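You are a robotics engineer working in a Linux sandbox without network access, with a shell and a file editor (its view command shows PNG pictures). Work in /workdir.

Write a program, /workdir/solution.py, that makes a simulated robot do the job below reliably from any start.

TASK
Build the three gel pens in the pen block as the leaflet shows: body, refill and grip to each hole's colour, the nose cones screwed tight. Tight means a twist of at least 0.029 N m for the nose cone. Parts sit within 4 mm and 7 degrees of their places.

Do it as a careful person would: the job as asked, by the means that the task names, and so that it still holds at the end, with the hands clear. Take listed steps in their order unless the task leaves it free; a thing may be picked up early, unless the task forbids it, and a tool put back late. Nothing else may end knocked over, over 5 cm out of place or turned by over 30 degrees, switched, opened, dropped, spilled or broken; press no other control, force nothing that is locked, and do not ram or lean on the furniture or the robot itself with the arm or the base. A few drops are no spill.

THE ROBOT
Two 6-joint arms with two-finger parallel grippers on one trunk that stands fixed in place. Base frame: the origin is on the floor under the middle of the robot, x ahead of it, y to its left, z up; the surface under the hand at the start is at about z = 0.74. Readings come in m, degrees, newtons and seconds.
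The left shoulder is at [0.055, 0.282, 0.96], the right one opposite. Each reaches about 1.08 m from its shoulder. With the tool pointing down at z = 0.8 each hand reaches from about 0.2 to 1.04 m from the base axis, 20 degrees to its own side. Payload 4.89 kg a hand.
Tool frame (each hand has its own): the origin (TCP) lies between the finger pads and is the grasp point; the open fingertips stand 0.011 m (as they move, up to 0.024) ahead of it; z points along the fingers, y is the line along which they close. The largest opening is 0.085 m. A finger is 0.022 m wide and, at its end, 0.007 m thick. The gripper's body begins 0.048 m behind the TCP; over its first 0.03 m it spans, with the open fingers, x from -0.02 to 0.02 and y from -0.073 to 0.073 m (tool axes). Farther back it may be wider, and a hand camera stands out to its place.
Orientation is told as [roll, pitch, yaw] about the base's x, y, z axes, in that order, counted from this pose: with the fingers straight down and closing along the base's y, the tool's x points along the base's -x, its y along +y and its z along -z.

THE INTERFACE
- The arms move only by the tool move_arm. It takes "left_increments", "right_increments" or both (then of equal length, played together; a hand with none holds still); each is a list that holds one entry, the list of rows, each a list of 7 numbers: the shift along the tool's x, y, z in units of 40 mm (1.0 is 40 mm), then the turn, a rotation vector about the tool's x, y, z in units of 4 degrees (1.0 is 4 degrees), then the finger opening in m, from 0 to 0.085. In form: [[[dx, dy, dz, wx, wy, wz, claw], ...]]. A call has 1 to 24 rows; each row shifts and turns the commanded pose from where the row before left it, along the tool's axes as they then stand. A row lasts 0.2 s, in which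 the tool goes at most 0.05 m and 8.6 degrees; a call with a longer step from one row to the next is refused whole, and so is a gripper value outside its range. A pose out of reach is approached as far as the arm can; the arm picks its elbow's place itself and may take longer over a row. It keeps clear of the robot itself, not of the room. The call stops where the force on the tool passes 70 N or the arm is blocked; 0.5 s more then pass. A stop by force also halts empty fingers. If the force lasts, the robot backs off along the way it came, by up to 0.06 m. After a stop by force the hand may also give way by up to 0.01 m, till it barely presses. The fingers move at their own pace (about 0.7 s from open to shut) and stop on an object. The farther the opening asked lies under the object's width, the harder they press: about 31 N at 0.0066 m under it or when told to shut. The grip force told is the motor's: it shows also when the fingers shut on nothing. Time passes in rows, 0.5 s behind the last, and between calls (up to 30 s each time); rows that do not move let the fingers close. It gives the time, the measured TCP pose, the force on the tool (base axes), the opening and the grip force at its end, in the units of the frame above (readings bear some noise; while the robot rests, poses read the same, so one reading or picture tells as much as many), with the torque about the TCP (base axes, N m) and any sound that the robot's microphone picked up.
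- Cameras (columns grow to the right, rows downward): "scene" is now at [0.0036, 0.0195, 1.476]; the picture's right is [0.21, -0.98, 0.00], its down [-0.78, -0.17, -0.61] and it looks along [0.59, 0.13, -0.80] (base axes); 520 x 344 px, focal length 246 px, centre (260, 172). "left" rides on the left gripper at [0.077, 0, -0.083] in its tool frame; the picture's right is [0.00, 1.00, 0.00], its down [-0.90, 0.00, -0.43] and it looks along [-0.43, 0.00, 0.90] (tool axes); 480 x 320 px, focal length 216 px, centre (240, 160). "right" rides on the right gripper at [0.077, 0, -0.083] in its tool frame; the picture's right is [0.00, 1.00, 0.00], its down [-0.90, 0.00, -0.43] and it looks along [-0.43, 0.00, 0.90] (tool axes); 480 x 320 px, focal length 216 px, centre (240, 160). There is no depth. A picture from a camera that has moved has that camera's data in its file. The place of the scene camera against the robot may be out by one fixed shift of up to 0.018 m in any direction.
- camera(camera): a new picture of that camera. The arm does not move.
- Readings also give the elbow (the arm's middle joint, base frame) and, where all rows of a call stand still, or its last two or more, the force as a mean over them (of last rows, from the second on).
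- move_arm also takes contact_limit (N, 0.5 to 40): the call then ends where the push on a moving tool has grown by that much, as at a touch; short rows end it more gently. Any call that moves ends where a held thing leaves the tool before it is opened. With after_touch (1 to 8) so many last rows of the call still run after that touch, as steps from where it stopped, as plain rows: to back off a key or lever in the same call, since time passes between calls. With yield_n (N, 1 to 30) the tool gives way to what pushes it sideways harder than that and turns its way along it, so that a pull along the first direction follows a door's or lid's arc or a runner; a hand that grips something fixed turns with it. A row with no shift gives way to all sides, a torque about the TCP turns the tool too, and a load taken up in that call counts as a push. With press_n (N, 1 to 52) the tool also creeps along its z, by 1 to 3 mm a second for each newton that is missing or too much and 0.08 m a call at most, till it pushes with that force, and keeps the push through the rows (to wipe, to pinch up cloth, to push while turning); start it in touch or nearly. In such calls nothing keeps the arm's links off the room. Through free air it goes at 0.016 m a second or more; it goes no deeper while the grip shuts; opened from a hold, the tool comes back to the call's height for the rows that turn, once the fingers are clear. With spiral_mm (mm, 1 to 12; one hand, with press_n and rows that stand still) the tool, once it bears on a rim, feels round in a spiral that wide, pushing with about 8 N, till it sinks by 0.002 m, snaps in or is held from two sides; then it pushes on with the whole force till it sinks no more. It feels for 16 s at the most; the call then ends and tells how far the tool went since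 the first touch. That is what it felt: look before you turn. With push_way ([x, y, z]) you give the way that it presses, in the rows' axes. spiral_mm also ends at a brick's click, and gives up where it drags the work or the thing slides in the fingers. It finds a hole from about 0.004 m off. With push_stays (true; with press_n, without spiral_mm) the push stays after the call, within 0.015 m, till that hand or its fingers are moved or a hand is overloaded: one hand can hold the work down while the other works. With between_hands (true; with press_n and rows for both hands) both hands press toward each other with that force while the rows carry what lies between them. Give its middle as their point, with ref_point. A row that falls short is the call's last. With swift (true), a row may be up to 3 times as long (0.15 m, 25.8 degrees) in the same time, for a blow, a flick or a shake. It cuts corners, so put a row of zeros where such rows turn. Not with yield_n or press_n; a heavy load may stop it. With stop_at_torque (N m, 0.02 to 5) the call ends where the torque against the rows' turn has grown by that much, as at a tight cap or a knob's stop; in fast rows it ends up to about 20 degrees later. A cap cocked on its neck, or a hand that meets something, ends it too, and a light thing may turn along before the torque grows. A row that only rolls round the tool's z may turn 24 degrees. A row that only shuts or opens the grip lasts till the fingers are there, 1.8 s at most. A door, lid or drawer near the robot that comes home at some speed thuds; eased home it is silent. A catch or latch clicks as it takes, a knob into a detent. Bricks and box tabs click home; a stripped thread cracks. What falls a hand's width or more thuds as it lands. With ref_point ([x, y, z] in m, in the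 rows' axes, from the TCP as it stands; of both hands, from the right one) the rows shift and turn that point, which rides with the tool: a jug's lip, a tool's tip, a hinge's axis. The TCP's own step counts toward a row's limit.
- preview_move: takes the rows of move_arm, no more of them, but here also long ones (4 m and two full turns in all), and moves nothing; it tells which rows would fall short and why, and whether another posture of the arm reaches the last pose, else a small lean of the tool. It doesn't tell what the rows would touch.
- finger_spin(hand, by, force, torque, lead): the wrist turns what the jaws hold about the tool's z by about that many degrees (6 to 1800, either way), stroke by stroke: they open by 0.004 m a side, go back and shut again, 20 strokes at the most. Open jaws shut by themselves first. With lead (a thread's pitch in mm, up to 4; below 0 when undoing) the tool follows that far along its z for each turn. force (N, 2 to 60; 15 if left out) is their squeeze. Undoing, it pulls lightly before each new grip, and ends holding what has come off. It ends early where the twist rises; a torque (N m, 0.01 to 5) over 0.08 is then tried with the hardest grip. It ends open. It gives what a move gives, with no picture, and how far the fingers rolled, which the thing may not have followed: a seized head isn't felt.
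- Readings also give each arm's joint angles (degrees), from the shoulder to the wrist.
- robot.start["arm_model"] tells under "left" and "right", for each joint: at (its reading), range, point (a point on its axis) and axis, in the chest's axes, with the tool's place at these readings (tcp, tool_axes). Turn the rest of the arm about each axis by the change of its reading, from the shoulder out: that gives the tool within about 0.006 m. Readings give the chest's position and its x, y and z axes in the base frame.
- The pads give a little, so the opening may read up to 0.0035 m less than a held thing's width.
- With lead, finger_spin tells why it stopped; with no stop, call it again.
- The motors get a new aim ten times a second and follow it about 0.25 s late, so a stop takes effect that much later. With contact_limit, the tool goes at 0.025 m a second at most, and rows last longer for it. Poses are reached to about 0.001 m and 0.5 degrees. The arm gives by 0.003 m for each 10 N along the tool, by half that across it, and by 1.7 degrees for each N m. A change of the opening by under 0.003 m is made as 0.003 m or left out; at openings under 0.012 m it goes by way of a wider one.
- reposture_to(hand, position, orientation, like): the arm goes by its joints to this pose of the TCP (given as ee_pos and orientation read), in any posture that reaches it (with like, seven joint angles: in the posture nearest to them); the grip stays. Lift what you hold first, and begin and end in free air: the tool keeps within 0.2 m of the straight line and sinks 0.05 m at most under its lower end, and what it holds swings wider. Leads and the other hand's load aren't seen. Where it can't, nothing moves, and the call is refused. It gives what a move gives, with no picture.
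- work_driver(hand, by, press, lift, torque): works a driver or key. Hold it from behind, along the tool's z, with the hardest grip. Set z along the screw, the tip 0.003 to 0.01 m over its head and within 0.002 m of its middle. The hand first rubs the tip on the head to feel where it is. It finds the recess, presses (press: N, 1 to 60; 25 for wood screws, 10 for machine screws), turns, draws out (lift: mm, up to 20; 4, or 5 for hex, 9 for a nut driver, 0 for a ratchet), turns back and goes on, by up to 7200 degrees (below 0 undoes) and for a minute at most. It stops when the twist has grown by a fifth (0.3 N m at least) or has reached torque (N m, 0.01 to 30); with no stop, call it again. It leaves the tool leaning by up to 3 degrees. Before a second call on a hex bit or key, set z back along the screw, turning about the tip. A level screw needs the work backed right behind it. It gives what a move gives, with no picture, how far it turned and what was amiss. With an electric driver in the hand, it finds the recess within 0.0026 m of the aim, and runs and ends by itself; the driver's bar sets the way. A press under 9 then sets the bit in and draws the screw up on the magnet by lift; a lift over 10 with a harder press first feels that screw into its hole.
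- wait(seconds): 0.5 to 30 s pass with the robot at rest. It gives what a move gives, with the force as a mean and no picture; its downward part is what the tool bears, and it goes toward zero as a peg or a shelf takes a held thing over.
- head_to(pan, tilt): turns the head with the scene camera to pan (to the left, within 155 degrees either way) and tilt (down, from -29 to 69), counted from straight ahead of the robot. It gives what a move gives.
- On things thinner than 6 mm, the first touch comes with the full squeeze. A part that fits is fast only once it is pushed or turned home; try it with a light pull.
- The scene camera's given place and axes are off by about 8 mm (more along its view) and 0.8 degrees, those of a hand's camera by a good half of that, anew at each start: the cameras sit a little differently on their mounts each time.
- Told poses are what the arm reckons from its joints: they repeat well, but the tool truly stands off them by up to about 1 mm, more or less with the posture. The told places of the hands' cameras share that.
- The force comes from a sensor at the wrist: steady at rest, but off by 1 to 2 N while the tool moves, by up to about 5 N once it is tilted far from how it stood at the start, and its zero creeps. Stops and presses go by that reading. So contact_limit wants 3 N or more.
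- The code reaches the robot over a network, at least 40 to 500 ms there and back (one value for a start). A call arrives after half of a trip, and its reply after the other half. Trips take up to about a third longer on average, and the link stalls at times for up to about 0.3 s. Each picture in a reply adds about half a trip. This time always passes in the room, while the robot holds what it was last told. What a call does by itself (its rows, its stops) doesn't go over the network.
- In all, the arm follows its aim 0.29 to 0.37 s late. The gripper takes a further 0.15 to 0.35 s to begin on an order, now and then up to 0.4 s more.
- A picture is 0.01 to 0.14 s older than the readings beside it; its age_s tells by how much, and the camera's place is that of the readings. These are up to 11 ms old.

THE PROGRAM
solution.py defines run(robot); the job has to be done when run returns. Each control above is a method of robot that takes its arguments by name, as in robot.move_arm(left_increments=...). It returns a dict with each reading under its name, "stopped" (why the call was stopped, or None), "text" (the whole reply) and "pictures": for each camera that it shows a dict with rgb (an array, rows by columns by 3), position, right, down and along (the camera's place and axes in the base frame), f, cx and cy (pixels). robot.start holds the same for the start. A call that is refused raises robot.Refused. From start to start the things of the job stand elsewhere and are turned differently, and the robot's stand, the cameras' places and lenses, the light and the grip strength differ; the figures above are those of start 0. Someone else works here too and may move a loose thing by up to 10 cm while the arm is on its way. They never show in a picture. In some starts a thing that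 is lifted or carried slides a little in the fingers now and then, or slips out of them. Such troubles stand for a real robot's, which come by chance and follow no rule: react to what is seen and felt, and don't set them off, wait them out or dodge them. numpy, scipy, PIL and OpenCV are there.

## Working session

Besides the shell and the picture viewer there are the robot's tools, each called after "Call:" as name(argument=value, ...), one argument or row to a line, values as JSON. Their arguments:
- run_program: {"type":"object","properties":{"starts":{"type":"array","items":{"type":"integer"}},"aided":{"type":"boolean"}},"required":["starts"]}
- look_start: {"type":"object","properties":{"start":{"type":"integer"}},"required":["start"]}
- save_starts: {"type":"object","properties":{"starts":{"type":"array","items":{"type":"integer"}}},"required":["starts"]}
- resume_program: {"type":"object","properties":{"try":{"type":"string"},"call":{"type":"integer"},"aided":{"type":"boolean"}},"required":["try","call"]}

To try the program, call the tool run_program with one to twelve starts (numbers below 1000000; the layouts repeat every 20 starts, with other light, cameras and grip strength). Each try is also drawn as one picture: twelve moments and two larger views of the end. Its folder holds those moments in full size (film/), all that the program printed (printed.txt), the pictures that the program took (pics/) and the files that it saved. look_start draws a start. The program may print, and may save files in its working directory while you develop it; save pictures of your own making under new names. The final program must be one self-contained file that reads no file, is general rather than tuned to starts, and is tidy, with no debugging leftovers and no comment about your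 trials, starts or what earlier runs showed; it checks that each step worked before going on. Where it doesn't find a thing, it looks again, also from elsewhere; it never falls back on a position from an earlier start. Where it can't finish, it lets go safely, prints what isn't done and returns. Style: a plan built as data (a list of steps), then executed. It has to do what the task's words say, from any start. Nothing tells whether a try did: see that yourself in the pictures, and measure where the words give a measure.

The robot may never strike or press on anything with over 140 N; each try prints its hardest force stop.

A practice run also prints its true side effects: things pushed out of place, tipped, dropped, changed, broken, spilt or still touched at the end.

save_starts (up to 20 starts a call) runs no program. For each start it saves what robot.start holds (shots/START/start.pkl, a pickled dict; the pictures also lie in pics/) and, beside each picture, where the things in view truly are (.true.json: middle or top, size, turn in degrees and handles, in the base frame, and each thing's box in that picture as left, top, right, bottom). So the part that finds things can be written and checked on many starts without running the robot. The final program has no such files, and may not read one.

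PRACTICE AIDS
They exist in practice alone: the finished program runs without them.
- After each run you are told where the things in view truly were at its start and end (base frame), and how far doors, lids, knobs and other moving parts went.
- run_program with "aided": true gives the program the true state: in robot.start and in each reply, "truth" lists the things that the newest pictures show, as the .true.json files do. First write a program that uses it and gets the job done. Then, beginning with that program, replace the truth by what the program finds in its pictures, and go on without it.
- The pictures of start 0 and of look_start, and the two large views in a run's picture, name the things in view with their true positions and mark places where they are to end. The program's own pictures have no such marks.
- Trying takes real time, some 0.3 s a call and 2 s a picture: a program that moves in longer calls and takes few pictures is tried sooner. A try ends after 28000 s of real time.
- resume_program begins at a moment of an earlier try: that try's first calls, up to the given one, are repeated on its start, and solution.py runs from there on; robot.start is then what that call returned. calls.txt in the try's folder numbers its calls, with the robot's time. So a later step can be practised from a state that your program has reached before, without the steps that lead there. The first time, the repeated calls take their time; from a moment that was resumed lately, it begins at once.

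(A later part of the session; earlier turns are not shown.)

```bash
cd /workdir; cat src/p6_builder.py
```

```text
# ---------------------------------------------------------------- the work

CALIBRATION_PLACES = ((0, -0.1), (0.35, -0.25), (-0.35, -0.3), (0, 0.1), (-0.4, -0.05), (0.4, -0.05), (0, -0.35))
SCREW_OPENING = 0.022
TWIST = 0.075       # N m at the wrist, well over the 0.029 that counts as tight
THREAD_DEGREES = 1080


class Builder:
    """The robot's skills for this job. Each one raises Trouble where what it sees or feels is amiss."""

    def __init__(self, robot):
        self.robot, self.bench = robot, Bench()
        self.left, self.right = Arm(robot, "left"), Arm(robot, "right")
        self.eyes = {arm: Eye(arm.name, arm) for arm in (self.left, self.right)}
        self.holding = None
        self.last_seen = {}
        self.failed_grasps = []
        self.rolled = dict.fromkeys(COLOURS, 0.0)

    # ---- moving and looking

    def other(self, arm):
        return self.right if arm is self.left else self.left

    def nearer(self, point):
        return self.left if point[1] > 0.12 else self.right

    def held(self, arm):
        return arm.load.moved(arm.position, arm.axes)

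    def obstacles(self, arm, but=None):
        other = self.other(arm)
        return self.bench.boxes(but) + other.shape() + (self.held(other).boxes() if other.load else [])

    def travel(self, arm, position, axes, boxes=None):
        """Goes to a pose round all that is known. Tells whether there was a way."""
        boxes = self.obstacles(arm) if boxes is None else boxes
        legs = arm.route(position, axes, boxes, 0.018) or arm.route(position, axes, boxes, 0.008)
        for leg in legs or ():
            stopped = arm.follow(*leg)
            self.check_load(arm)
            if stopped == OUT_OF_REACH:
                return False
            if stopped:
                raise Trouble(f"the {arm.name} arm was stopped on its way: {stopped}")
        return legs is not None

    def go(self, arm, position, axes):
        if not self.travel(arm, position, axes):
            self.park(self.other(arm))
            if not self.travel(arm, position, axes):
                raise Trouble(f"there is no clear way for the {arm.name} arm")

    def park(self, arm):
        if dist(arm.aim, arm.home()[0]) > 0.01 and arm.load is None and not self.travel(arm, *arm.home()):
            arm.line(arm.aim + 0.03 * UP, speed=0.025, contact_limit=6)
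            self.travel(arm, *arm.home())

    def check_load(self, arm):
        if arm.load is not None and arm.is_empty():
            name, self.last_seen[arm.load.kind], arm.load = arm.load.kind.name, arm.position, None
            raise Trouble(f"the {name} slipped out of the {arm.name} hand")

    def view(self, arm, picture=None):
        picture = picture or self.robot.camera(camera=arm.name)["pictures"][arm.name]
        shape = arm.shape()
        return View(picture, self.eyes[arm], shape[1:2] + shape[4:-6])

    def look(self, arm, marks, count, distance, slant=(0, 45), places=((0, -0.2),)):
        """Takes pictures of some points from as many different sides."""
        if arm.claw < WIDE:
            self.open_wide(arm)
        marks = marks if np.ndim(marks) == 2 else marks + np.vstack([0.007 * circle(4), 0.004 * UP])
        blockers = self.bench.blockers() + self.other(arm).shape()
        views, used = [], []
        for place in (places * count)[:count]:
            for stretch in (1, 1.25, 1.6):
                positions, axes, sights, costs = viewpoints(arm, marks, distance * stretch, place, slant, self.obstacles(arm), blockers)
                if len(costs) > 8:
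                    break
            if not len(costs):
                continue
            costs = costs + 0.06 * np.abs(arm.chain.inverse(positions, axes)[0] - arm.q).sum(1)
            for sight in used:
                costs = costs + 1.5 * ramp(np.degrees(np.arccos(np.clip(sights @ sight, -1, 1))), 55, 0) ** 2
            for best in np.argsort(costs)[:4]:
                if self.travel(arm, positions[best], axes[best]):
                    used.append(sights[best])
                    views.append(self.view(arm))
                    break
        if len(views) < min(count, 2):
            raise Trouble(f"the {arm.name} camera finds no place to look from")
        return views

    def open_wide(self, arm):
        if arm.load is not None:
            self.put_aside(arm)
        if arm.room(arm.aim[None], arm.aim_axes[None], WIDE, self.obstacles(arm))[0][0] < 0.004:
            if not self.travel(arm, arm.aim + 0.08 * UP, arm.aim_axes):
                self.park(arm)
        arm.set_claw(WIDE)

    # ---- finding things

    def lay_out(self):
        """Finds the stands in the head's picture, with the arms out of the way."""
        for arm in (self.left, self.right):
            if self.eyes[arm].grey is None:
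                self.view(arm, self.robot.start["pictures"][arm.name])
            if not self.travel(arm, *arm.home(), ROOM + self.other(arm).shape()):
                raise Trouble("the arms cannot get out of the way")
        pan, tilt = self.robot.start["head pan, tilt"]
        for aside in (0, 20, -20):
            if aside:
                self.robot.head_to(pan=pan + aside, tilt=tilt - 5)
            picture = self.robot.camera(camera="scene")["pictures"]["scene"]
            if self.bench.lay_out(View(picture, Eye("scene"), self.left.shape() + self.right.shape())):
                return
        raise Trouble("the stands are not all in view")

    def calibrate(self, side):
        """Finds how a hand's camera sits from the rings on the block. The left arm's readings set the frame."""
        arm, bench = getattr(self, side), self.bench
        block, before = bench.block, bench.block.pose
        views = self.look(arm, block.middle(), 1, 0.3, slant=(0, 25))
        pose, score = block.search(views, before, 0.12)
        if score < block.least:
            raise Trouble("the block is not where it was")
        block.pose, block.seen_close = pose, True
        views += self.look(arm, block.place(block.spots), 7, 0.22, slant=(10, 50), places=CALIBRATION_PLACES)
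        block.pose = block.refined(views, block.pose)[0]
        if block.fit_rings(views, calibrate=True) < 0.55 or len(views) < 5:
            self.eyes[arm].lens = np.zeros(6)
            arm.add_bias(-arm.bias)
            raise Trouble("the pictures of the block do not agree")
        if arm is self.left:
            bench.holes = block.holes(views)
        else:
            shift = at_height(block.pose - before, 0) * (flat_dist(block.pose, before) < 0.004)
            arm.add_bias(shift)
            block.pose = block.pose - shift
            bench.leaflet.pose, bench.leaflet.seen_close = bench.leaflet.refined(views, bench.leaflet.pose)[0], True
        self.park(arm)

    def survey(self, middle, reach=0.17, distance=0.29):
        """Looks over a piece of the table and takes in the stands and the parts there."""
        arm = self.nearer(middle)
        self.park(self.other(arm))
        views = self.look(arm, at_height(middle, PLATE_TOP), 5, distance, slant=(0, 38))
        self.follow_stands(views, middle, reach)
        self.bench.scan(views, middle, reach)

    def follow_stands(self, views, middle, reach):
        """Refits the stands round a spot. Tells which of them have been moved."""
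        bench = self.bench
        near = [stand for stand in (bench.board, bench.rest, bench.block) if flat_dist(stand.pose, middle) < min(reach + 0.08, 0.14)]
        return [stand for stand in near if bench.follow(stand, views) > 0.008]

    def take_stock(self, name):
        stand = getattr(self.bench, name)
        self.survey(stand.middle(), 0.17 if name == "board" else 0.09)
        self.park(self.nearer(stand.pose))

    def candidates(self, kind, colour):
        """The known loose parts that would do, those with the most room and the fewest failed grasps first."""
        def drawback(part):
            failures = sum(flat_dist(position, part.centre) < 0.02 for position, _ in self.failed_grasps)
            return 0.03 * failures - clearance(part.balls()[None] + (0, 0, 0.006, 0), self.bench.boxes(part)[1:])[0]

        return sorted((part for part in self.bench.loose if part.kind is kind and part.colour in (colour, None)), key=drawback)

    def search(self, kind, colour):
        """Looks for a part where it was, round the stands, then all over. Tells whether it turned up."""
        bench = self.bench
        home = bench.rest if kind is BODY else bench.board
        places = [(self.last_seen[kind], 0.17)] if kind in self.last_seen else []
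        places += [(home.middle(), 0.17), (bench.block.middle(), 0.17)]
        places += [(spot, 0.07) for spot in bench.board.place(lattice((-0.045, 0.045), (0.08,), TABLE))]
        places += [(spot, 0.17) for spot in lattice((0.42, 0.62), (0.05, -0.17, 0.27, -0.39, 0.49), TABLE)]
        for middle, reach in places:
            self.survey(middle, reach, 0.29 if reach > 0.1 else 0.22)
            if self.candidates(kind, colour):
                return True
        return False

    def locate(self, kind, colour):
        """Finds a part and measures it from close by."""
        for _ in range(4):
            if not self.candidates(kind, colour) and not self.search(kind, colour):
                raise Lost(f"no {kind.name} is to be found")
            known = self.candidates(kind, colour)[0]
            arm, middle = self.nearer(known.centre), known.centre
            self.last_seen[kind] = middle
            self.park(self.other(arm))
            slant = (25, 60) if kind is REFILL and known.tilt() < 45 else (0, 48)
            views = self.look(arm, middle, 6 if kind is CONE else 3, 0.2, slant)
            for stand in self.follow_stands(views, middle, 0.04):
                self.survey(stand.middle())
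                break
            else:
                self.bench.scan(views, middle, 0.04)
                for part in self.candidates(kind, colour):
                    if dist(part.centre, middle) < 0.012:
                        return part
        raise Trouble(f"the {kind.name} keeps escaping a close look")

    # ---- picking up and putting down

    def untried(self, grasps):
        """The grasps, with those marked down that are like one that has failed."""
        for grasp, (position, axes) in product(grasps, self.failed_grasps):
            if dist(grasp.position, position) < 0.006 and np.abs(np.diag(grasp.axes.T @ axes))[1:].min() > 0.95:
                grasp.merit -= 0.8
        return grasps

    def team_for(self, part, colour):
        """The best arm and grasp with which a part can go straight onto its pen, and their merit, or None."""
        by_lean, best = {}, None
        for grasp in sorted(self.untried(pen_grasps(part)), key=lambda grasp: -grasp.merit):
            by_lean.setdefault(tuple(np.round(grasp.load.axis, 2)), []).append(grasp)
        first = self.nearer(part.centre)
        for arm in (first, self.other(first)):
            other = self.other(arm)
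            holds = self.holds_for(other, colour, part)
            boxes = self.bench.boxes(part) + other.parked_shape()
            for grasps in by_lean.values():
                grasp = best_grasp(arm, grasps, boxes, 0.0004, best[2] if best else -np.inf)
                team = grasp and self.seating(arm, grasp.load, colour, holds, part)
                if team and (best is None or grasp.merit + min(team.merit - 1, 0) > best[2]):
                    best = arm, grasp, grasp.merit + min(team.merit - 1, 0)
            if best is not None and best[2] > part.kind.good_grasp:
                break
        return best

    def pick(self, arm, part, grasp, least_opening):
        """Takes a part and lifts it clear."""
        self.park(self.other(arm))
        top = part.centre[2] + abs(part.axis[2]) * part.kind.half
        lift = max(0.04, top - grasp.position[2] + 0.04) * UP
        arm.set_claw(grasp.opening)
        self.failed_grasps.append((grasp.position, grasp.axes))
        self.go(arm, grasp.position + lift, grasp.axes)
        beyond = 0.004 * part.lies_flat() * UP      # beside a thin thing the fingertips feel for the ground
        stopped = (arm.line(grasp.position + 0.012 * UP, speed=0.02, contact_limit=4)
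                   or arm.line(grasp.position - beyond, speed=0.008, contact_limit=4))
        if stopped and arm.position[2] > grasp.position[2] + 0.002:
            arm.line(arm.aim + lift, speed=0.04)
            raise Trouble(f"the fingers met something on the way to the {part.kind.name}")
        if stopped:
            arm.line(arm.aim + (0.0006 if part.lies_flat() else 0.001) * UP)
        arm.set_claw(part.kind.claw)
        arm.least_opening = least_opening
        if arm.is_empty():
            arm.set_claw(grasp.opening)
            arm.line(arm.aim + lift, speed=0.04)
            raise Trouble(f"the fingers closed beside the {part.kind.name}")
        self.bench.forget(part)
        off = arm.axes.T @ (grasp.position - arm.position) * (1, 0, 1)
        arm.load = replace(grasp.load, centre=grasp.load.centre + off)
        for _ in range(3):
            arm.line(arm.aim + (0.055 if part.kind is REFILL else 0.04) * UP, speed=0.03)
            self.check_load(arm)
            if clearance(self.held(arm).balls()[None], self.bench.boxes())[0] > 0.006:
                break
        self.failed_grasps.pop()

    def put_aside(self, arm):
        """Lays what the arm holds on a bare piece of the table, if possible so that it can go onto its pen from there."""
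        bench, load, kind = self.bench, arm.load, arm.load.kind
        colour = load.colour or next(colour for colour in COLOURS if kind not in bench.built[colour])
        boxes = self.obstacles(arm)
        room = clearance(np.column_stack([bench.bare, np.zeros(len(bench.bare))])[:, None], boxes[1:], 0.12)
        wish = np.array([0.46, np.clip(arm.position[1], -0.1, 0.3), TABLE])
        spots = []
        for spot in bench.bare[np.argsort(np.linalg.norm(bench.bare - wish, axis=1) - 3 * room)[:60]]:
            if all(dist(spot, other) > 0.07 for other in spots):
                spots.append(spot)
        places = list(resting_places(arm, spots[:4], boxes))

        def serves(place):
            pose = rested(kind, load.moved(*place).pose()[None], kind.lying_tilt, [])[0]
            team = self.team_for(Part(kind, load.colour, pose[:3], pose[3:]), colour)
            return team is not None and team[2] > kind.good_grasp

        for position, axes in chain(filter(serves, places[:14]), places[::3]):
            if self.travel(arm, position + 0.03 * UP, axes):
                return self.set_down(arm, position)
        raise Trouble(f"there is no place to put the {kind.name} down")

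    def set_down(self, arm, position):
        """Lowers a part till it touches, and leaves it there."""
        if arm.line(position + 0.008 * UP, speed=0.02, contact_limit=4) or arm.line(position, speed=0.008, contact_limit=3):
            arm.line(arm.aim + 0.001 * UP)
< truncated lines 297-350 >
...           moved = bench.follow(bench.block, views)
            if not bench.block.found:
                bench.follow(bench.block, self.look(arm, bench.block.middle(), 2, 0.35, slant=(0, 30)))
            elif moved < 0.01:
                return views
        raise Trouble("the block is not seen where it should be")

    def blockers(self, arm):
        other = self.other(arm)
        return self.bench.blockers() + [box for box in other.shape()[:-6] if box.round == 0]

    def hold(self, helper, holds):
        """The helper closes round the pen's body, in a good pose that is near."""
        helper.set_claw(HOLD_OPENING)
        positions, turns, merits = columns(holds)
        merits = np.minimum(merits, 1.6) - 0.08 * np.abs(helper.chain.inverse(positions, turns)[0] - helper.q).sum(1)
        for best in np.argsort(-merits)[:9:4]:
            position, axes = positions[best], turns[best]
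            if self.travel(helper, position - HOLD_APPROACH * axes[:, 2], axes):
                break
        else:
            raise Trouble("there is no clear way to the pen for the helping hand")
        self.holding = helper
        if helper.line(position, speed=0.025, contact_limit=4):
            raise Trouble("the helping hand met something on its way to the pen")
        helper.set_claw(0.0)
        if helper.opening < BODY.least_opening:
            raise Trouble("the helping hand closed beside the pen")

    def let_go(self):
        helper, self.holding = self.holding, None
        if helper is not None:
            helper.set_claw(HOLD_OPENING)
            helper.line(helper.aim - HOLD_APPROACH * helper.aim_axes[:, 2], speed=0.05)

    def measure_load(self, worker, views):
        """Corrects how the held part lies in the hand. A short part's tilt shows only where it is large."""
        part, blockers = self.held(worker), self.blockers(self.other(worker))
        pads = worker.position + 0.012 * worker.axes[:, 2], worker.axes
        seen = right_way_round(fit_held(part, pads, views, blockers), views, blockers)
        if seen.score > part.kind.least / 2:
            if not part.kind.is_long and angle_between(seen.axis, part.axis) < 11:
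                seen = replace(seen, axis=part.axis)
            load = seen.moved(-worker.axes.T @ worker.position, worker.axes.T)
            worker.load = replace(load, axis=unit(load.axis * (1, 0, 1)))

    def line_up(self, worker, colour):
        """Brings the held part over its place, as the other hand's camera sees both. Gives the helper's holds."""
        bench, helper, kind = self.bench, self.other(worker), worker.load.kind
        for looks in range(4):
            team = self.seating(worker, worker.load, colour, [] if kind is BODY else self.holds_for(helper, colour))
            if team is None:
                raise Trouble(f"the {kind.name} cannot be put on as it lies in the hand")
            position = tool_position(worker.load, team.axes, bench.seat(kind, colour), hover_height(kind))
            if looks and dist(position, worker.position) < 0.012 and np.trace(team.axes.T @ worker.axes) > 2.97:
                worker.line(position, team.axes, speed=0.02)
                return team.holds
            self.go(worker, position, team.axes)
            views = self.sight_pen(helper, colour, 3, self.held(worker))
            if kind.dyed:
                self.measure_load(worker, views)
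        raise Trouble(f"the {kind.name} cannot be lined up")

    def insert(self, worker, colour):
        """Lowers the held part into its place; where it meets a rim, the hand feels round for the way in."""
        load, axes = worker.load, worker.aim_axes
        kind, seat = load.kind, self.bench.seat(load.kind, colour)
        rim, floor = rim_height(kind), deepest(load)

        def bottom():
            self.check_load(worker)
            return self.held(worker).point(-kind.half)[2]

        def lower_to(height, speed, limit):
            return worker.line(tool_position(load, axes, seat, height), speed=speed, contact_limit=limit)

        enough = max(rim - kind.bite, floor + 0.002)
        if lower_to(rim + 0.005, 0.02, 3) or lower_to(rim - 0.009, 0.008, 3):
            reply = worker.play([[0.0] * 6 + [worker.claw]] * 2, press_n=kind.push, spiral_mm=4,
                                push_way=list(map(float, worker.axes.T @ -UP)))
            worker.rest_here(reply)
            if kind is CONE and "sank" in (reply["stopped"] or ""):
                enough = rim + 0.002
        if floor + 0.003 < bottom() < rim - 0.004:
            worker.line(worker.aim + (floor + 0.001 - bottom()) * UP, speed=0.02, contact_limit=kind.push + 2)
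        if bottom() > enough:
            raise Trouble(f"the {kind.name} does not go in")
        worker.line(worker.aim + 0.0008 * UP)

    def put_on(self, worker, colour):
        """Puts the held part on its pen and lets go of it. One that slips out over the pen may have got there too."""
        kind = worker.load.kind
        for tries_left in (2, 1, 0):
            try:
                holds = self.line_up(worker, colour)
                if holds:
                    self.hold(self.other(worker), holds)
                self.insert(worker, colour)
                break
            except Trouble as trouble:
                print(f"Putting on the {kind.name}: {trouble}")
                if worker.load is None and flat_dist(worker.position, self.bench.seat(kind, colour).centre) < 0.05:
                    break
                if worker.load is None or not tries_left:
                    raise
                self.back_off()
        worker.load = None
        self.bench.built[colour].append(kind)
        self.last_seen[kind] = self.bench.seat(kind, colour).centre
        worker.set_claw(2 * max(kind.radii) + 0.01)
        worker.line(at_height(worker.aim, max(worker.aim[2] + 0.04, NECK_TOP + 0.06)), speed=0.04)
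        self.let_go()

    def mount(self, kind, colour):
        """Puts one part on the pen of this colour and checks in pictures that it sits."""
        bench = self.bench
        arm = self.nearer(bench.block.pose)
        if kind not in bench.built[colour]:
            worker = self.fetch(kind, colour)
            self.put_on(worker, colour)
            arm = self.other(worker)
        for count in (2, 5):
            views = self.sight_pen(arm, colour, count)
            if bench.shows(kind, colour, views, self.blockers(arm)):
                break
        else:
            bench.built[colour].remove(kind)
            if kind is not REFILL or self.search(kind, colour):
                raise Trouble(f"the {kind.name} is not seen on its pen")
            print(f"The {colour} refill's tip is too faint to see; it lies nowhere else, so it is taken to be in its body.")
            bench.built[colour].append(kind)
        rise = bench.grip_rise(colour, views, self.blockers(arm)) if kind is GRIP else 0
        if rise > 0.003:
            self.push_grip_home(colour, rise)
            raise Trouble("the grip sat too high and has been pushed down")

    def close_from_above(self, colour, rise=0.0):
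        """One hand holds the pen's body, and the other closes round its top. Gives that hand and its position."""
        teams = {arm: self.screwing(arm, colour) for arm in (self.right, self.left)}
        worker = max(teams, key=lambda arm: teams[arm].merit if teams[arm] else -9)
        helper, team = self.other(worker), teams[worker]
        for looks in range(4):
            if team is None:
                raise Trouble("the pen cannot be reached from above")
            position = screwing_position(self.bench.seat(BODY, colour)) + rise * UP
            if looks and dist(position + 0.03 * UP, worker.position) < 0.01:
                break
            worker.set_claw(SCREW_OPENING)
            self.go(worker, position + 0.03 * UP, team.axes)
            self.sight_pen(helper, colour, count=2)
            team = self.screwing(worker, colour)
        self.hold(helper, team.holds)
        worker.line(position + 0.03 * UP, team.axes)
        if worker.line(position, speed=0.015, contact_limit=4):
            raise Trouble("the fingers met the top of the pen")
        worker.set_claw(0.0)
        return worker, position

    def screwing(self, worker, colour):
        """The teamwork for turning a nose cone from above, with the wrist in the middle of its range, or None."""
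        axes = np.array([attitude(yaw) for yaw in range(-180, 180, 30)])
        positions = np.tile(screwing_position(self.bench.seat(BODY, colour)), (len(axes), 1))
        rolls = np.abs(worker.chain.inverse(positions, axes)[0][:, 5])
        swing = rolls < np.radians(105)
        boxes = self.bench.boxes(but_pen=colour)
        merit = min(ease(*worker.room(positions[swing] + lift * UP, axes[swing], SCREW_OPENING, boxes)).min() for lift in (0, 0.03))
        sweep = [box for turned in axes[swing] for box in worker.shape(positions[0], turned, SCREW_OPENING)]
        holds = clear_holds(self.other(worker), self.holds_for(self.other(worker), colour), sweep)
        return Teamwork(axes[np.argmin(rolls)], holds, min(merit, holds[0][2])) if holds and merit > 0 else None

    def push_grip_home(self, colour, rise):
        worker, _ = self.close_from_above(colour, rise - 0.012)
        worker.line(worker.aim - rise * UP, speed=0.01, contact_limit=20)
        self.back_off()

    def screw(self, colour):
        """Screws the nose cone down until it twice withstands well over the twist that counts as tight."""
        if CONE not in self.bench.built[colour]:
            self.mount(CONE, colour)
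        worker, position = self.close_from_above(colour)
        if worker.opening < 1.75 * max(CONE.radii):
            self.bench.built[colour].remove(CONE)
            raise Trouble("the fingers find no nose cone to turn")
        snug = False
        for _ in range(10):
            torque = TWIST if self.rolled[colour] < 1.5 * THREAD_DEGREES else 0.7 * TWIST
            rolled, held = self.spin(worker, colour, 400, torque, position[2])
            if snug and held and rolled < 30:
                if self.rolled[colour] > 0.5 * THREAD_DEGREES:
                    return self.back_off()
                print("The nose cone binds early; it is undone and started anew.")
                self.spin(worker, colour, -self.rolled[colour] - 90, 0.3, position[2])
                self.rolled[colour], held = 0.0, False
            snug = held
            if snug:
                worker.set_claw(0.0)
                worker.follow([worker.aim] * 7, worker.aim_axes @ turn(np.radians(np.arange(3, 22, 3))[:, None] * UP))
                worker.set_claw(SCREW_OPENING)
        raise Trouble("the nose cone does not come tight")

    def spin(self, worker, colour, degrees, torque, height):
        """Turns the nose cone, then sets the open hand upright again. Tells how far it went and whether it met the torque."""
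        reply = self.robot.finger_spin(hand=worker.name, by=float(degrees), force=30, torque=torque, lead=0.1 if degrees > 0 else -0.1)
        worker.rest_here(reply)
        worker.claw = SCREW_OPENING
        worker.line(at_height(worker.aim, height), attitude(bearing(-worker.axes[:, 0])))
        self.rolled[colour] += abs(reply["fingers rolled"])
        return abs(reply["fingers rolled"]), "rose" in reply["text"]

    def back_off(self):
        """Takes the working hand straight up off the pen, and then the helping hand away."""
        block = self.bench.block
        for arm in (self.left, self.right):
            if arm is self.holding or block.pose is None or flat_dist(arm.position, block.pose) > 0.14:
                continue
            if arm.load is None:
                arm.set_claw(max(arm.claw, SCREW_OPENING))
                rise = NECK_TOP + 0.06 - arm.aim[2]
            else:
                rise = hover_height(arm.load.kind) - self.held(arm).point(-arm.load.kind.half)[2]
            if rise > 0.002:
                arm.line(arm.aim + rise * UP, speed=0.025, contact_limit=15)
        self.let_go()

    def clear_hands(self):
        """Lets go safely and takes both hands away."""
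        self.back_off()
        for arm in (self.left, self.right):
            if arm.load is not None:
                self.park(self.other(arm))
                self.put_aside(arm)
        for arm in (self.left, self.right, self.left):
            self.park(arm)


# ---------------------------------------------------------------- the plan

@dataclass(frozen=True)
class Step:
    name: str
    skill: str
    arguments: tuple = ()
    pen: str = None     # the steps of one pen depend on each other; all depend on those of no pen
    tries: int = 3


PLAN = [Step("find the stands", "lay_out"),
        Step("set the left camera true", "calibrate", ("left",)),
        Step("place the stands by the block", "lay_out"),
        Step("set the right camera true", "calibrate", ("right",)),
        Step("look over the parts board", "take_stock", ("board",)),
        Step("look over the pen rest", "take_stock", ("rest",))]
PLAN += [Step(f"put in the {colour} body", "mount", (BODY, colour), colour, 6) for colour in COLOURS]
PLAN += [Step(f"put in the {colour} refill", "mount", (REFILL, colour), colour, 6) for colour in COLOURS]
PLAN += [Step(f"put on the {colour} grip", "mount", (GRIP, colour), colour, 6) for colour in COLOURS]
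PLAN += [step for colour in COLOURS for step in (Step(f"put a nose cone on the {colour} pen", "mount", (CONE, colour), colour, 6),
                                                 Step(f"screw the {colour} pen's nose cone tight", "screw", (colour,), colour))]


def attempt(builder, skill, *arguments):
    """Runs one skill. Gives the trouble that stopped it, be it only a fit that came out empty, or None."""
    try:
        getattr(builder, skill)(*arguments)
    except (Trouble, builder.robot.Refused, ValueError, IndexError) as trouble:
        return trouble
    return None


def work_through(builder, steps):
    """Executes the steps in their order, each with its tries. Gives those that are left undone."""
    undone = []
    for step in steps:
        if any(failed.pen in (None, step.pen) for failed in undone):
            undone.append(step)
            continue
        for _ in range(step.tries):
            trouble = attempt(builder, step.skill, *step.arguments)
            if trouble is None:
                break
            print(f"{step.name}: {trouble}")
            attempt(builder, "clear_hands")
            if isinstance(trouble, Lost):
                break
        if trouble is not None:
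            undone.append(step)
    return undone


def run(robot):
    builder = Builder(robot)
    undone = work_through(builder, PLAN)
    undone = work_through(builder, undone)      # what was in the way may be gone by now
    attempt(builder, "clear_hands")
    print("Not done: " + "; ".join(step.name for step in undone) if undone else "All three pens are built.")
```

```bash
cd /workdir; sed -n '64,101p' runs/030_start50/log.txt | cut -c1-260; sed -n '296,352p' src/p6_builder.py
```

```text
[245 p68 670s] == mount ['refill', 'teal'] cpu 102
[255 p71 698s]  located teal refill [598.7 -34.7 808.5] tilt 1 hd -121 sc 1.03 err [-1.3  0.3  0.5] truth tilt 0
[255 p71 698s]  pick right at [598.5 -35.  832.9] merit 3.18 open 15 lean 0 down 1 roll 0 load [-0.   0.  24.4]
[262 p71 719s]   picked op 0.0056 sq 38.2
[263 p71 723s] DROP refill from [572.   -4.4 888.4]
Putting on the refill: the refill slipped out of the right hand
[265 p71 726s] !!! mount refill teal: the refill slipped out of the right hand
put in the teal refill: the refill slipped out of the right hand
[265 p71 726s] == clear_hands [] cpu 109
[268 p71 735s] == mount ['refill', 'teal'] cpu 109
[268 p71 735s]  search refill teal
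[283 p76 775s]   rings 0.69 n5 [510.4 121.6] bias [ 1.2 -0.  -0. ]
[283 p76 775s]  survey [570.9  -4.8]: n 0.55, pur 1.11, ter 1.31, pig 1.28, teg 1.47, pug 1.42, n 0.56, n 0.53
[292 p79 810s]  located teal refill [607.7  32.1 742.8] tilt 90 hd -120 sc 1.22 err [ -9.3 -12.9  -0.2] truth tilt 90
[292 p79 810s]   team ('right', 0.93)
[292 p79 810s]  pick right at [607.8  32.3 768.1] merit 0.93 open 15 lean -75 down 15 roll -0 load [-6.7  0.  24.4]
[297 p79 828s]    move_arm right [608.6  32.5 766.3] op=0.0147 F=[-0.4, 0.7, 0.4] Mz=-0.02 stop=touch []
[300 p79 834s]   picked op 0.0051 sq 38.7
[310 p82 868s]   rings 0.75 n3 [510.8 121.4] bias [0.  0.  0.4]
[310 p82 868s]   held moved [-1.6  0.1  1. ] turned 0.3 sc 0.95 err [-1.   1.  16.3] truth tilt 180 | assumed err [-1.9 -0.  15. ] t
[315 p82 881s]   hold left of 12 best 1.69 toward -140 pitch 58 op 0.0112 F [ 0.5 -1.   1.3]
[315 p82 881s]   insert right at [493.2 102.9 952.6] seat [510.8 121.4 788.5] deepest 829.1
[318 p82 888s]    move_arm right [493.6 104.  892.8] op=0.0051 F=[-2.4, 2.5, -2.1] Mz=-0.41 stop=touch []
[319 p82 889s]   inserted bottom [510.7 121.5 840.5] op 0.0051
[328 p84 905s]   rings 0.93 n2 [510.7 121.1] bias [0.  0.  0.4]
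[328 p84 905s]   shows refill n2 True [('body', 818, 0, 0, 0), ('refill', 843, 0, 0, 179)]
[328 p84 905s] == mount ['refill', 'purple'] cpu 140
[336 p87 926s]  located purple refill [598.9 -79.9 808.4] tilt 1 hd -81 sc 1.01 err [-1.1  0.1  0.4] truth tilt 0
[336 p87 926s]  pick right at [599.  -80.1 832.8] merit 3.18 open 15 lean 0 down 1 roll 0 load [-0.   0.  24.4]
[342 p87 947s]   picked op 0.0056 sq 38.4
[352 p90 975s]   rings 0.73 n3 [510.5 121.1] bias [0.  0.  0.4]
[352 p90 975s]   held moved [0.8 0.  2.2] turned 1.9 sc 0.91 err [-1.5  0.7 -2.7] truth tilt 0 | assumed err [-1.4 -0.1 -0.5] t
[358 p90 993s]   hold left of 4 best 1.30 toward -130 pitch 58 op 0.0115 F [ 0.6 -0.9  1.2]
[358 p90 993s]   insert right at [544.8  77.1 979.4] seat [544.5  77.8 788.5] deepest 827.7
[362 p90 1001s]   inserted bottom [544.6  78.  829.3] op 0.0056
[372 p92 1020s]   rings 0.82 n2 [510.6 120.9] bias [0.  0.  0.4]
[372 p92 1020s]   shows refill n2 True [('body', 818, -1, -1, 0), ('refill', 843, -1, 0, 0)]
[372 p92 1020s] == mount ['grip', 'pink'] cpu 154
            arm.line(arm.aim + 0.001 * UP)
        part, arm.load = self.held(arm), None
        self.bench.loose.append(replace(part, leaning=False))
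        arm.set_claw(max(arm.opening, 2 * max(part.kind.radii)) + 0.012)
        arm.line(arm.aim + 0.05 * UP, speed=0.04)

    def fetch(self, kind, colour):
        """Gets a part into a hand, by way of the bare table where it leans or is hemmed in."""
        for moves in range(4):
            part = self.locate(kind, colour)
            team = None if part.leaning and kind is CONE and moves < 2 else self.team_for(part, colour)
            in_the_open = clearance(part.balls()[None], self.bench.boxes(part)[1:])[0] > 0.04
            if team and (team[2] > kind.good_grasp or moves > 1 or (in_the_open and moves)):
                self.pick(team[0], part, team[1], kind.least_opening)
                return team[0]
            grasps, first = self.untried(any_grasps(part)), self.nearer(part.centre)
            for arm in (first, self.other(first)):
                grasp = best_grasp(arm, grasps, self.bench.boxes(part) + self.other(arm).parked_shape(), -0.002)
                if grasp:
                    break
            else:
                raise Trouble(f"the {kind.name} cannot be reached")
            self.pick(arm, part, grasp, min(kind.least_opening, kind.claw + 0.003))
            self.put_aside(arm)
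        raise Trouble(f"the {kind.name} does not come to lie well")

    # ---- at the block

    def holds_for(self, helper, colour, but=None):
        return clear_holds(helper, side_holds(self.bench.seat(BODY, colour)), self.bench.boxes(but, colour))

    def seating(self, worker, load, colour, holds, but=None):
        """The best teamwork for putting a part on its pen, or None. A body needs no helping hand."""
        seat, best = self.bench.seat(load.kind, colour), None
        for axes, merit in seatings(worker, load, seat, self.bench.boxes(but, colour)):
            if load.kind is BODY:
                return Teamwork(axes, [], merit)
            if not holds or best is not None and merit + min(holds[0][2] - 1.3, 0) < best.merit + 0.1:
                break
            sweep = [box for bottom in (deepest(load), hover_height(load.kind))
                     for box in worker.shape(tool_position(load, axes, seat, bottom), axes, 0.026)]
            left = clear_holds(self.other(worker), holds, sweep)
            if left and (best is None or merit + min(left[0][2] - 1.3, 0) > best.merit):
                best = Teamwork(axes, left, merit + min(left[0][2] - 1.3, 0))
        return best

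    def sight_pen(self, arm, colour, count, part=None):
        """Measures the block anew, in pictures of a pen that also show a held part. Gives the pictures."""
        bench = self.bench
        for _ in range(3):
            marks = bench.seat(BODY, colour).point(np.array([[-0.03], [0.03], [0.07]]))
            if part is not None:
                marks = np.vstack([marks[:2], part.point(-part.kind.half * np.array([[1], [0.6]]))])
            views = self.look(arm, marks, count, 0.2, slant=(40, 72), places=((0, -0.15),))
            moved = bench.follow(bench.block, views)
            if not bench.block.found:
                bench.follow(bench.block, self.look(arm, bench.block.middle(), 2, 0.35, slant=(0, 30)))
```

```bash
cd /workdir; cat src/p4_parts.py
```

```text
# ---------------------------------------------------------------- the parts

@dataclass(frozen=True)
class Kind:
    """A round part. Stations count from its middle toward the end that is up in the pen."""
    name: str
    stations: tuple
    radii: tuple
    dyed: tuple         # the stations between which it has the pen's colour
    seat: float         # the height of its middle in the finished pen
    least: float        # the least likeness at which it counts as seen
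    claw: float         # the opening to ask for when gripping it
    least_opening: float
    good_grasp: float   # the merit below which it is first moved to the bare table
    push: float         # the force with which it is pressed home
    bite: float         # how far it must have gone in before it may be let go
    lying_tilt: float = 90.0

    def radius(self, along):
        return np.interp(along, self.stations, self.radii)

    @property
    def half(self):
        return self.stations[-1]

    @property
    def is_long(self):
        return self.half > 0.03


BODY = Kind("body", (-0.066, 0.032, 0.0321, 0.066), (0.0057, 0.0057, 0.00475, 0.00475), (-0.059, 0.032),
            seat=0.818, least=0.65, claw=0.0, least_opening=0.008, good_grasp=0.2, push=4, bite=0.018)
REFILL = Kind("refill", (-0.0555, 0.0375, 0.0376, 0.0555), (0.0028, 0.0028, 0.002, 0.0008), (-0.0555, 0.0375),
              seat=0.844, least=0.85, claw=0.0, least_opening=0.0025, good_grasp=0.2, push=4, bite=0.025)
GRIP = Kind("grip", (-0.014, 0.014), (0.00665, 0.00665), (-0.014, 0.014),
            seat=0.864, least=0.7, claw=0.006, least_opening=0.0069, good_grasp=1.8, push=8, bite=0.008)
CONE = Kind("nose cone", (-0.011, -0.005, 0.011), (0.00645, 0.00645, 0.0028), (),
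            seat=0.889, least=0.33, claw=0.0, least_opening=0.005, good_grasp=1.3, push=5, bite=0.001, lying_tilt=103.0)
KINDS = (BODY, REFILL, GRIP, CONE)
THREAD_DEPTH = 0.003
TIP = replace(REFILL, name="refill's tip", stations=(-0.006, 0.006), radii=(0.0016, 0.001), dyed=(), seat=0.893)


@dataclass
class Part:
    kind: Kind
    colour: str
    centre: np.ndarray
    axis: np.ndarray
    score: float = 0.0
    leaning: bool = False

    def point(self, along):
        return self.centre + along * self.axis

    def tilt(self):
        return angle_between(self.axis, UP)

    def lies_flat(self):
        """Whether it is a body or a refill that lies elsewhere than in a cradle."""
        return self.kind.is_long and self.tilt() > 45 and abs(self.centre[2] - Rest.cradles[0, 2]) > 0.003

    def moved(self, position, axes):
        return replace(self, centre=position + axes @ self.centre, axis=axes @ self.axis)

    def pose(self):
        return np.concatenate([self.centre, self.axis])

    def mirrored(self):
        """The part that has its coloured stretch in the same place, and its plain end the other way."""
        return replace(self, centre=self.point(sum(self.kind.dyed)), axis=-self.axis)

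    def balls(self):
        stations = np.linspace(-self.kind.half + 0.003, self.kind.half - 0.003, int(self.kind.half / 0.003))
        return np.column_stack([self.point(stations[:, None]), self.kind.radius(stations)])

    def boxes(self):
        """Rods that enclose it closely."""
        kind, frame = self.kind, frame_along(self.axis)
        if kind is CONE:
            return [rod(self.point(-0.0065), self.point(-0.0035), 0.0066), rod(self.point(0), self.point(0.008), 0.0045)]
        radius = max(kind.radii)
        return [Box(self.centre, frame, np.array([0, 0, kind.half - radius / 2]), radius)]


def outline(kind):
    """Points round a part's outline: station, angle from the outermost way, which end, and length of edge."""
    low, high = kind.dyed or (-kind.half, kind.half)
    count = 12 if kind.is_long else 7
    rows = [(low + (i + 0.5) * (high - low) / count, side * np.pi / 2, 0, (high - low) / count)
            for i in range(count) for side in (-1, 1)]
    rows += [(station, angle, end, 0.52 * kind.radius(station))
             for station, end in ((low, -1), (high, 1)) for angle in np.radians(np.arange(-75, 76, 30))]
    rows += [(station, side * np.pi / 2, 0, 0.006) for station in np.arange(high + 0.003, kind.half, 0.005) for side in (-1, 1)]
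    return np.array(rows).T


def likeness(kind, colour, views, poses, margin, blockers):
    """How well parts at these poses (rows of middle and axis) match the pictures.

    An outline matches where the part's colour ends on it, and where a smooth background breaks off at it."""
    station, angle, end, length = (column[:, None] for column in outline(kind))
    radius, main = kind.radius(station), station[:, 0] <= (kind.dyed or (0, kind.half))[1]
    centre, axis = poses[:, None, :3], unit(poses[:, None, 3:])
    spine = centre + station * axis
    evidence, trust = (colour, 1.0) if kind.dyed else ("odd", 0.25)
    total, count = np.zeros(len(poses)), np.full(len(poses), 0.5)
    for view in views:
        ray = unit(centre - view.position)
        slant = (ray * axis).sum(-1, keepdims=True)
        side, onward = unit(np.cross(axis, ray)), unit(axis - slant * ray)
        radial = np.cos(angle) * end * -np.sign(slant) * unit(ray - slant * axis) + np.sin(angle) * side
        normal = np.cos(angle) * end * onward + np.sin(angle) * side * np.where(end, np.abs(slant), 1)
        weight = (length * np.where(end, np.linalg.norm(normal, axis=-1, keepdims=True), np.sqrt(1.000001 - slant ** 2)))[..., 0]
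        points = spine + radius * radial
        edge = view.project(points)
        out = view.project(points + 0.001 * unit(normal)) - edge
        step = unit(out) * np.maximum(np.linalg.norm(out, axis=-1, keepdims=True) * margin * 1000, 1.2)
        core = view.project(spine + 0.4 * radius * radial - end * 0.003 * axis)
        inner, outer, middle, around = sample(view.maps[evidence], np.stack([edge - step, edge + step, core, edge + step + 2 * out]))
        rises = np.diff(sample(view.maps["tone"], edge + np.array([-1, 1, 3, 5])[:, None, None, None] * step), axis=0)
        jump, kink, rough = np.tanh(6 * np.linalg.norm([rises[0], *np.diff(rises, axis=0)], axis=-1))
        match = 0.25 * jump + 0.6 * (kink - rough * ~np.isnan(around))
        match += trust * main * (inner - outer + 0.5 * (middle - np.nan_to_num(around)))
        shown = ~np.isnan(match)
        for box in blockers:
            shown &= ~box.hides(points, view.position)
        weight = weight / weight.sum(1, keepdims=True) * shown
        total += (weight * np.nan_to_num(match)).sum(1)
        count += 0.3 * (weight.sum(1) > 0.05) + 0.7 * weight.sum(1)
    return total / count


def ground_height(points, plates):
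    height = np.full(points.shape[:-1], TABLE)
    for box in plates:
        over = (np.abs((points - box.centre) @ box.axes)[..., :2] < box.half[:2]).all(-1)
        height = np.where(over, np.maximum(height, box.centre[2] + box.half[2]), height)
    return height


def gap_below(kind, poses, plates):
    """How far each pose hovers over the table or the plates."""
    stations = np.linspace(-kind.half, kind.half, 9)[:, None]
    axis = unit(poses[:, None, 3:])
    lowest = poses[:, None, :3] + stations * axis + kind.radius(stations) * unit(axis * axis[..., 2:] - UP)
    return (lowest[..., 2] - ground_height(lowest, plates)).min(1)


def rested(kind, poses, tilt, plates):
    """The poses set to one tilt and let down on the ground."""
    level = unit(poses[:, 3:] * (1, 1, 0))
    poses = np.column_stack([poses[:, :3], level * np.sin(np.radians(tilt)) + UP * np.cos(np.radians(tilt))])
    poses[:, 2] -= gap_below(kind, poses, plates)
    return poses


def fit_part(guess, views, blockers, settle=lambda poses: poses, cost=lambda poses: 0):
    """The pose near the guess that matches best. `settle` and `cost` bring in what is known of it."""
    kind, pose = guess.kind, guess.pose()
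    spread = np.repeat([0.002, 0.18 * min(1, 0.014 / kind.half)], 3)
    for margin, share in ((0.002, 1.0), (0.0009, 0.4)):
        pose, fit = climb(lambda x: likeness(kind, guess.colour, views, settle(x), margin, blockers) - cost(x),
                          pose, share * spread, rounds=6, crowd=70)
    pose = settle(pose[None])[0]
    return replace(guess, centre=pose[:3], axis=unit(pose[3:]), score=fit)


def staying(pose, shift=(0.004, 0.004, 0.0004), sway=(0.08, 0.08, 0.006)):
    """A cost for straying from a pose."""
    def cost(poses):
        return 0.02 * (((poses[:, :3] - pose[:3]) / shift) ** 2 + ((unit(poses[:, 3:]) - pose[3:]) / sway) ** 2).sum(1)
    return cost


def find_near(kind, colour, spot, views, blockers, plates, props):
    """The best match for a part near a spot: lying, standing or, if that matches clearly better, leaning on a prop."""
    def best_starts(tilts, count):
        if not kind.is_long:
            steps = np.arange(-2, 3) * 0.003
            poses = np.array([[*point, *way] for point in lattice(spot[0] + steps, spot[1] + steps, 0) for way in circle(12)])
        else:
            poses = np.array([[*(spot + step * way), *way] for step in np.linspace(-0.04, 0.04, 9) for way in circle(72)])
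        poses = np.vstack([rested(kind, poses[::1 if tilt else 12], tilt, plates) for tilt in tilts])
        scores = likeness(kind, colour, views, poses, 0.002, blockers)
        for _ in range(count):
            best = poses[np.argmax(scores)]
            scores[poses[:, 3:] @ best[3:] > 0.8] = -1
            yield Part(kind, colour, best[:3], best[3:])

    def hovering(poses):
        return kind.least * (0.14 + 0.35 * np.tanh(np.abs(gap_below(kind, poses, plates)) / 0.002) ** 2)

    small = not kind.is_long
    fits = [fit_part(start, views, blockers, lambda poses: rested(kind, poses, start.tilt(), plates))
            for start in best_starts((kind.lying_tilt, 0) if small else (90,), 2 if kind is GRIP else 3)]
    best = max(fits, key=lambda part: part.score)
    if best.score > kind.least / 2 and clearance(best.balls()[None], props)[0] < 0.004:
        fits += [replace(fit_part(start, views, blockers, cost=hovering), leaning=True)
                 for start in [best] + list(best_starts((65, 135), 2) if small else ())]
    return max(fits, key=lambda part: part.score)


def fit_held(part, pads, views, blockers):
    """Where a part truly is that may have slid or swung between the pads, whose middle and axes are given."""
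    middle, axes = pads
    pose = part.pose()
    starts = [part.moved(middle - spin @ middle + slide * UP, spin)
              for spin in turn(np.radians(np.arange(-32, 33, 2 if part.kind.is_long else 8))[:, None] * axes[:, 1])
              for slide in np.arange(-0.015, 0.0061, 0.003)]
    poses = np.array([start.pose() for start in starts])

    def cost(tries):
        strayed = ((tries[:, :3] - pose[:3]) ** 2).sum(1) / 0.004 ** 2 + ((unit(tries[:, 3:]) - pose[3:]) ** 2).sum(1) / 0.15 ** 2
        askew = (unit(tries[:, 3:]) @ axes[:, 1] / 0.02) ** 2 + ((tries[:, :3] - pose[:3]) @ axes[:, 1] / 0.002) ** 2
        return 0.07 * np.tanh(strayed / 2) + 0.02 * askew

    best = starts[np.argmax(likeness(part.kind, part.colour, views, poses, 0.002, blockers) - cost(poses))]
    return max((fit_part(start, views, blockers, cost=cost) for start in (part, best)), key=lambda fit: fit.score)


def right_way_round(part, views, blockers):
    """A body or a refill as it is, or with its plain end the other way if that matches better."""
    if not part.kind.is_long:
        return part
    as_is, mirrored = likeness(part.kind, part.colour, views, np.array([part.pose(), part.mirrored().pose()]), 0.0009, blockers)
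    return part.mirrored() if mirrored > as_is + 0.02 else part


def dye_along(part, stations, views, blockers):
    """How much of its colour a part shows at each station, on the side that faces the cameras."""
    total, seen = np.zeros(len(stations)), np.full(len(stations), 0.01)
    for view in views:
        facing = unit(np.cross(np.cross(part.axis, view.position - part.centre), part.axis))
        points = part.point(stations[:, None, None]) + 0.0057 * turn(np.radians([[-25], [0], [25]]) * part.axis) @ facing
        dye = view.at(part.colour, points)
        dye[np.any([box.hides(points, view.position) for box in blockers], 0)] = np.nan
        total, seen = total + np.nan_to_num(dye).mean(1), seen + (~np.isnan(dye)).mean(1)
    return total / seen


def upright_likeness(part, views, blockers):
    """How well a part matches that stands within a millimetre of this place."""
    centres = part.centre + lattice((-0.001, 0, 0.001), (-0.001, 0, 0.001), 0)
    return likeness(part.kind, part.colour, views, np.hstack([centres, np.tile(UP, (9, 1))]), 0.0009, blockers).max()


def peaks(evidence, views, middle, reach, plates, clutter, count):
    """Spots on the table and the plates where the pictures agree on something."""
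    steps = np.arange(-reach, reach, 0.0025)
    spots = np.stack(np.meshgrid(middle[0] + steps, middle[1] + steps, [0.0], indexing="ij"), -1)[:, :, 0]
    spots[..., 2] = ground_height(spots, plates) + 0.007
    total, seen = np.zeros(spots.shape[:2]), np.full(spots.shape[:2], 0.7)
    for view in views:
        image = np.where(view.cover(clutter), np.nan, view.maps[evidence])
        if evidence == "odd":
            image = image * (1 - view.maps["vivid"])
        value = sample(np.float32(image), view.project(spots))
        total, seen = total + np.nan_to_num(value), seen + ~np.isnan(value)
    blob = blur(total / seen, 1.3) - blur(total / seen, 6)
    tops = np.argwhere((blob == ndimage.maximum_filter(blob, 5)) & (blob > 0.07))
    return [spots[i, j] for i, j in sorted(tops, key=lambda top: -blob[tuple(top)])[:count]]


# ---------------------------------------------------------------- what is known of the table

ROOM = [slab((-1, -2, 0), (2, 2, TABLE)),                       # the table
        slab((-0.3, -0.5, 0), (0.185, 0.5, 0.81)),              # the plate that carries the arms
        slab((-0.3, -0.12, 0), (0.02, 0.12, 1.1)), rod((-0.01, 0, 1.1), (-0.01, 0, 1.5), 0.08),     # trunk and head
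        slab((1.08, -2, 0), (2, 2, 2)), slab((-1, 0.85, 0), (2, 2, 2))]                             # walls


class Bench:
    """The stands, the loose parts, the pens as far as they are built, and what else is in the way."""

    def __init__(self):
        self.block, self.board, self.rest, self.leaflet = Block(), Board(), Rest(), Leaflet()
        self.holes = {}
        self.loose = []
        self.built = {colour: [] for colour in COLOURS}
        self.clutter = []
        self.bare = np.zeros((0, 3))

    def seat(self, kind, colour):
        """The part as it sits in the finished pen."""
        hole = self.block.place(self.block.spots)[self.holes[colour]]
        return Part(kind, colour if kind.dyed else None, at_height(hole, kind.seat), UP)

    def pens(self, but=None):
        return [box for colour in COLOURS if colour != but for kind in self.built[colour]
                for box in self.seat(kind, colour).boxes()]

    def stands(self):
        return [box for stand in (self.block, self.board, self.rest, self.leaflet) for box in stand.boxes()] + self.clutter

    def plates(self):
        return [stand.boxes()[0] for stand in (self.board, self.rest, self.block)]

    def blockers(self):
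        return self.plates() + [self.board.boxes()[1], self.leaflet.boxes()[0]]

    def boxes(self, but=None, but_pen=None):
        """Everything in the way, the table first, but for one loose part and one colour's pen."""
        loose = [box for part in self.loose if part is not but for box in part.boxes()]
        return ROOM + self.stands() + self.pens(but_pen) + loose

    def lay_out(self, view):
        """Finds the stands, heaps of cloth and bare places in a picture of the whole table. Tells whether it did.

        Once the block has been measured from close by, it sets the picture's place right."""
        self.clutter = []
        for stand in (self.block, self.board, self.rest, self.leaflet):
            pose, score = stand.search([view], (0.6, 0.1), 0.5)
            if score < stand.least:
                return False
            if stand.seen_close and flat_dist(stand.pose, pose) < 0.06:
                view.position = view.position + at_height(stand.pose - pose, 0)
            else:
                stand.pose = pose
        xs = np.arange(0.35, 1.05, 0.005)
        spots = lattice(xs, np.arange(-0.6, 0.8, 0.005), TABLE + 0.02).reshape(len(xs), -1, 3)
        strange = np.where(view.cover(self.stands(), 3), 0, view.maps["vivid"])
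        labels, _ = ndimage.label(ndimage.binary_opening(sample(np.float32(strange), view.project(spots)) > 0.5, iterations=4))
        for label in range(1, labels.max() + 1):
            middle, size, yaw = cv2.minAreaRect(np.float32(spots[labels == label][:, :2]))
            self.clutter.append(Box(at_height(middle, TABLE), yawed(yaw), np.array([size[0] / 2, size[1] / 2, 0.05]), 0.008))
        spots = lattice(np.arange(0.34, 0.6, 0.02), np.arange(-0.4, 0.55, 0.02), TABLE)
        self.bare = spots[np.nan_to_num(view.at("mat", spots[:, None] + 0.07 * circle(16))).mean(1) > 0.55]
        self.loose = [Part(kind, colour, pose[:3], pose[3:]) for kind, step in ((BODY, 2), (REFILL, 1))
                      for colour, pose in zip(COLOURS, self.homes(kind)[::step])]
        return True

    def follow(self, stand, views):
        """Fits a stand anew, searching round it if it may have been moved. Tells how far it is from where it was."""
        before = stand.pose
        pose, score = stand.refined(views, before)
        if score < stand.sure or flat_dist(pose, before) > 0.003 or not stand.seen_close:
            pose, score = max((pose, score + 0.05 + 0.1 * stand.seen_close), stand.search(views, before, 0.12), key=lambda fit: fit[1])
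        stand.found = score > stand.least
        if stand.found:
            stand.pose, stand.seen_close = pose, True
            if stand is self.block:
                stand.fit_rings(views)
        return flat_dist(stand.pose, before) + 0.08 * abs(stand.pose[2] - before[2])

    def homes(self, kind):
        """The poses in which parts of this kind are laid out, if they have any."""
        if kind is BODY:
            way = heading(np.degrees(self.rest.pose[2]))
            return [np.concatenate([spot, sign * way]) for spot in self.rest.place(self.rest.cradles) for sign in (1, -1)]
        if kind is REFILL:
            return [np.concatenate([spot + REFILL.half * UP, UP]) for spot in self.board.place(self.board.sockets)]
        return []

    def shows(self, kind, colour, views, blockers):
        """Whether the pictures show a part on its pen."""
        seat, blockers = self.seat(kind, colour), blockers + self.pens(but=colour)
        if kind is BODY:
            return upright_likeness(seat, views, blockers) > 0.15
        if kind is GRIP:
            return self.grip_rise(colour, views, blockers) > -0.006
        tip = upright_likeness(self.seat(TIP, colour), views, blockers)
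        if kind is REFILL:
            return tip > 0.21
        return upright_likeness(replace(seat, centre=seat.point(THREAD_DEPTH / 2)), views, blockers) > tip - 0.07

    def grip_rise(self, colour, views, blockers):
        """How far the top of the pen's colour stands above where the grip should end."""
        stations = np.arange(-0.01, 0.045, 0.0005)
        dye = dye_along(self.seat(GRIP, colour), stations, views, blockers + self.pens(but=colour))
        edges = np.convolve(dye, np.repeat((-1, 1), 12), "same")[12:-12] / 12
        return stations[12 + np.argmax(edges)] - GRIP.half if edges.max() > 0.3 else -np.inf

    def missing(self, kind):
        """The colours of this kind that are neither in a pen nor known to lie anywhere; None for a nose cone."""
        known = [part.colour for part in self.loose if part.kind is kind]
        wanted = [colour for colour in COLOURS if kind not in self.built[colour]]
        return [colour for colour in wanted if colour not in known] if kind.dyed else [None] * (len(wanted) - len(known))

    def forget(self, part):
        self.loose = [other for other in self.loose if other is not part]

    def scan(self, views, middle, reach):
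        """Finds the loose parts within reach of a spot anew."""
        def taken():
            return [box for part in self.loose for box in part.boxes()] + self.pens()

        def keep(fits):
            for part in sorted(fits, key=lambda part: -part.score):
                solid = taken() + self.leaflet.boxes() + self.clutter
                by_the_rings = self.block.boxes()[0].distance(part.centre) < 0.012
                if (part.score > part.kind.least * (1.25 if by_the_rings else 1) and part.colour in self.missing(part.kind)
                        and clearance(part.balls()[None], solid)[0] > -0.004):
                    self.loose.append(right_way_round(part, views, blockers) if part.tilt() > 45 else part)

        self.loose = [part for part in self.loose if flat_dist(part.centre, middle) > reach]
        blockers, plates = self.blockers(), self.plates()
        fixtures = self.board.boxes()[1:] + self.rest.boxes()[1:] + self.leaflet.boxes() + self.clutter
        for kind in KINDS:
            homes = np.array([pose for pose in self.homes(kind) if flat_dist(pose, middle) < reach + 0.005])
            for colour in self.missing(kind) if len(homes) else ():
                pose = homes[np.argmax(likeness(kind, colour, views, homes, 0.0025, blockers))]
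                keep([fit_part(Part(kind, colour, pose[:3], pose[3:]), views, blockers, cost=staying(pose))])
            for colour in dict.fromkeys(self.missing(kind)):
                masks = fixtures + taken() + self.block.marks(self.holes.get(colour))
                for view in views if kind is CONE else ():
                    view.mark_odd(plates, masks)
                spots = peaks(colour or "odd", views, middle, reach + 0.012, plates, masks, 2 if colour else 6)
                keep([find_near(kind, colour, spot, views, blockers, plates, self.stands() + taken()) for spot in spots])
```

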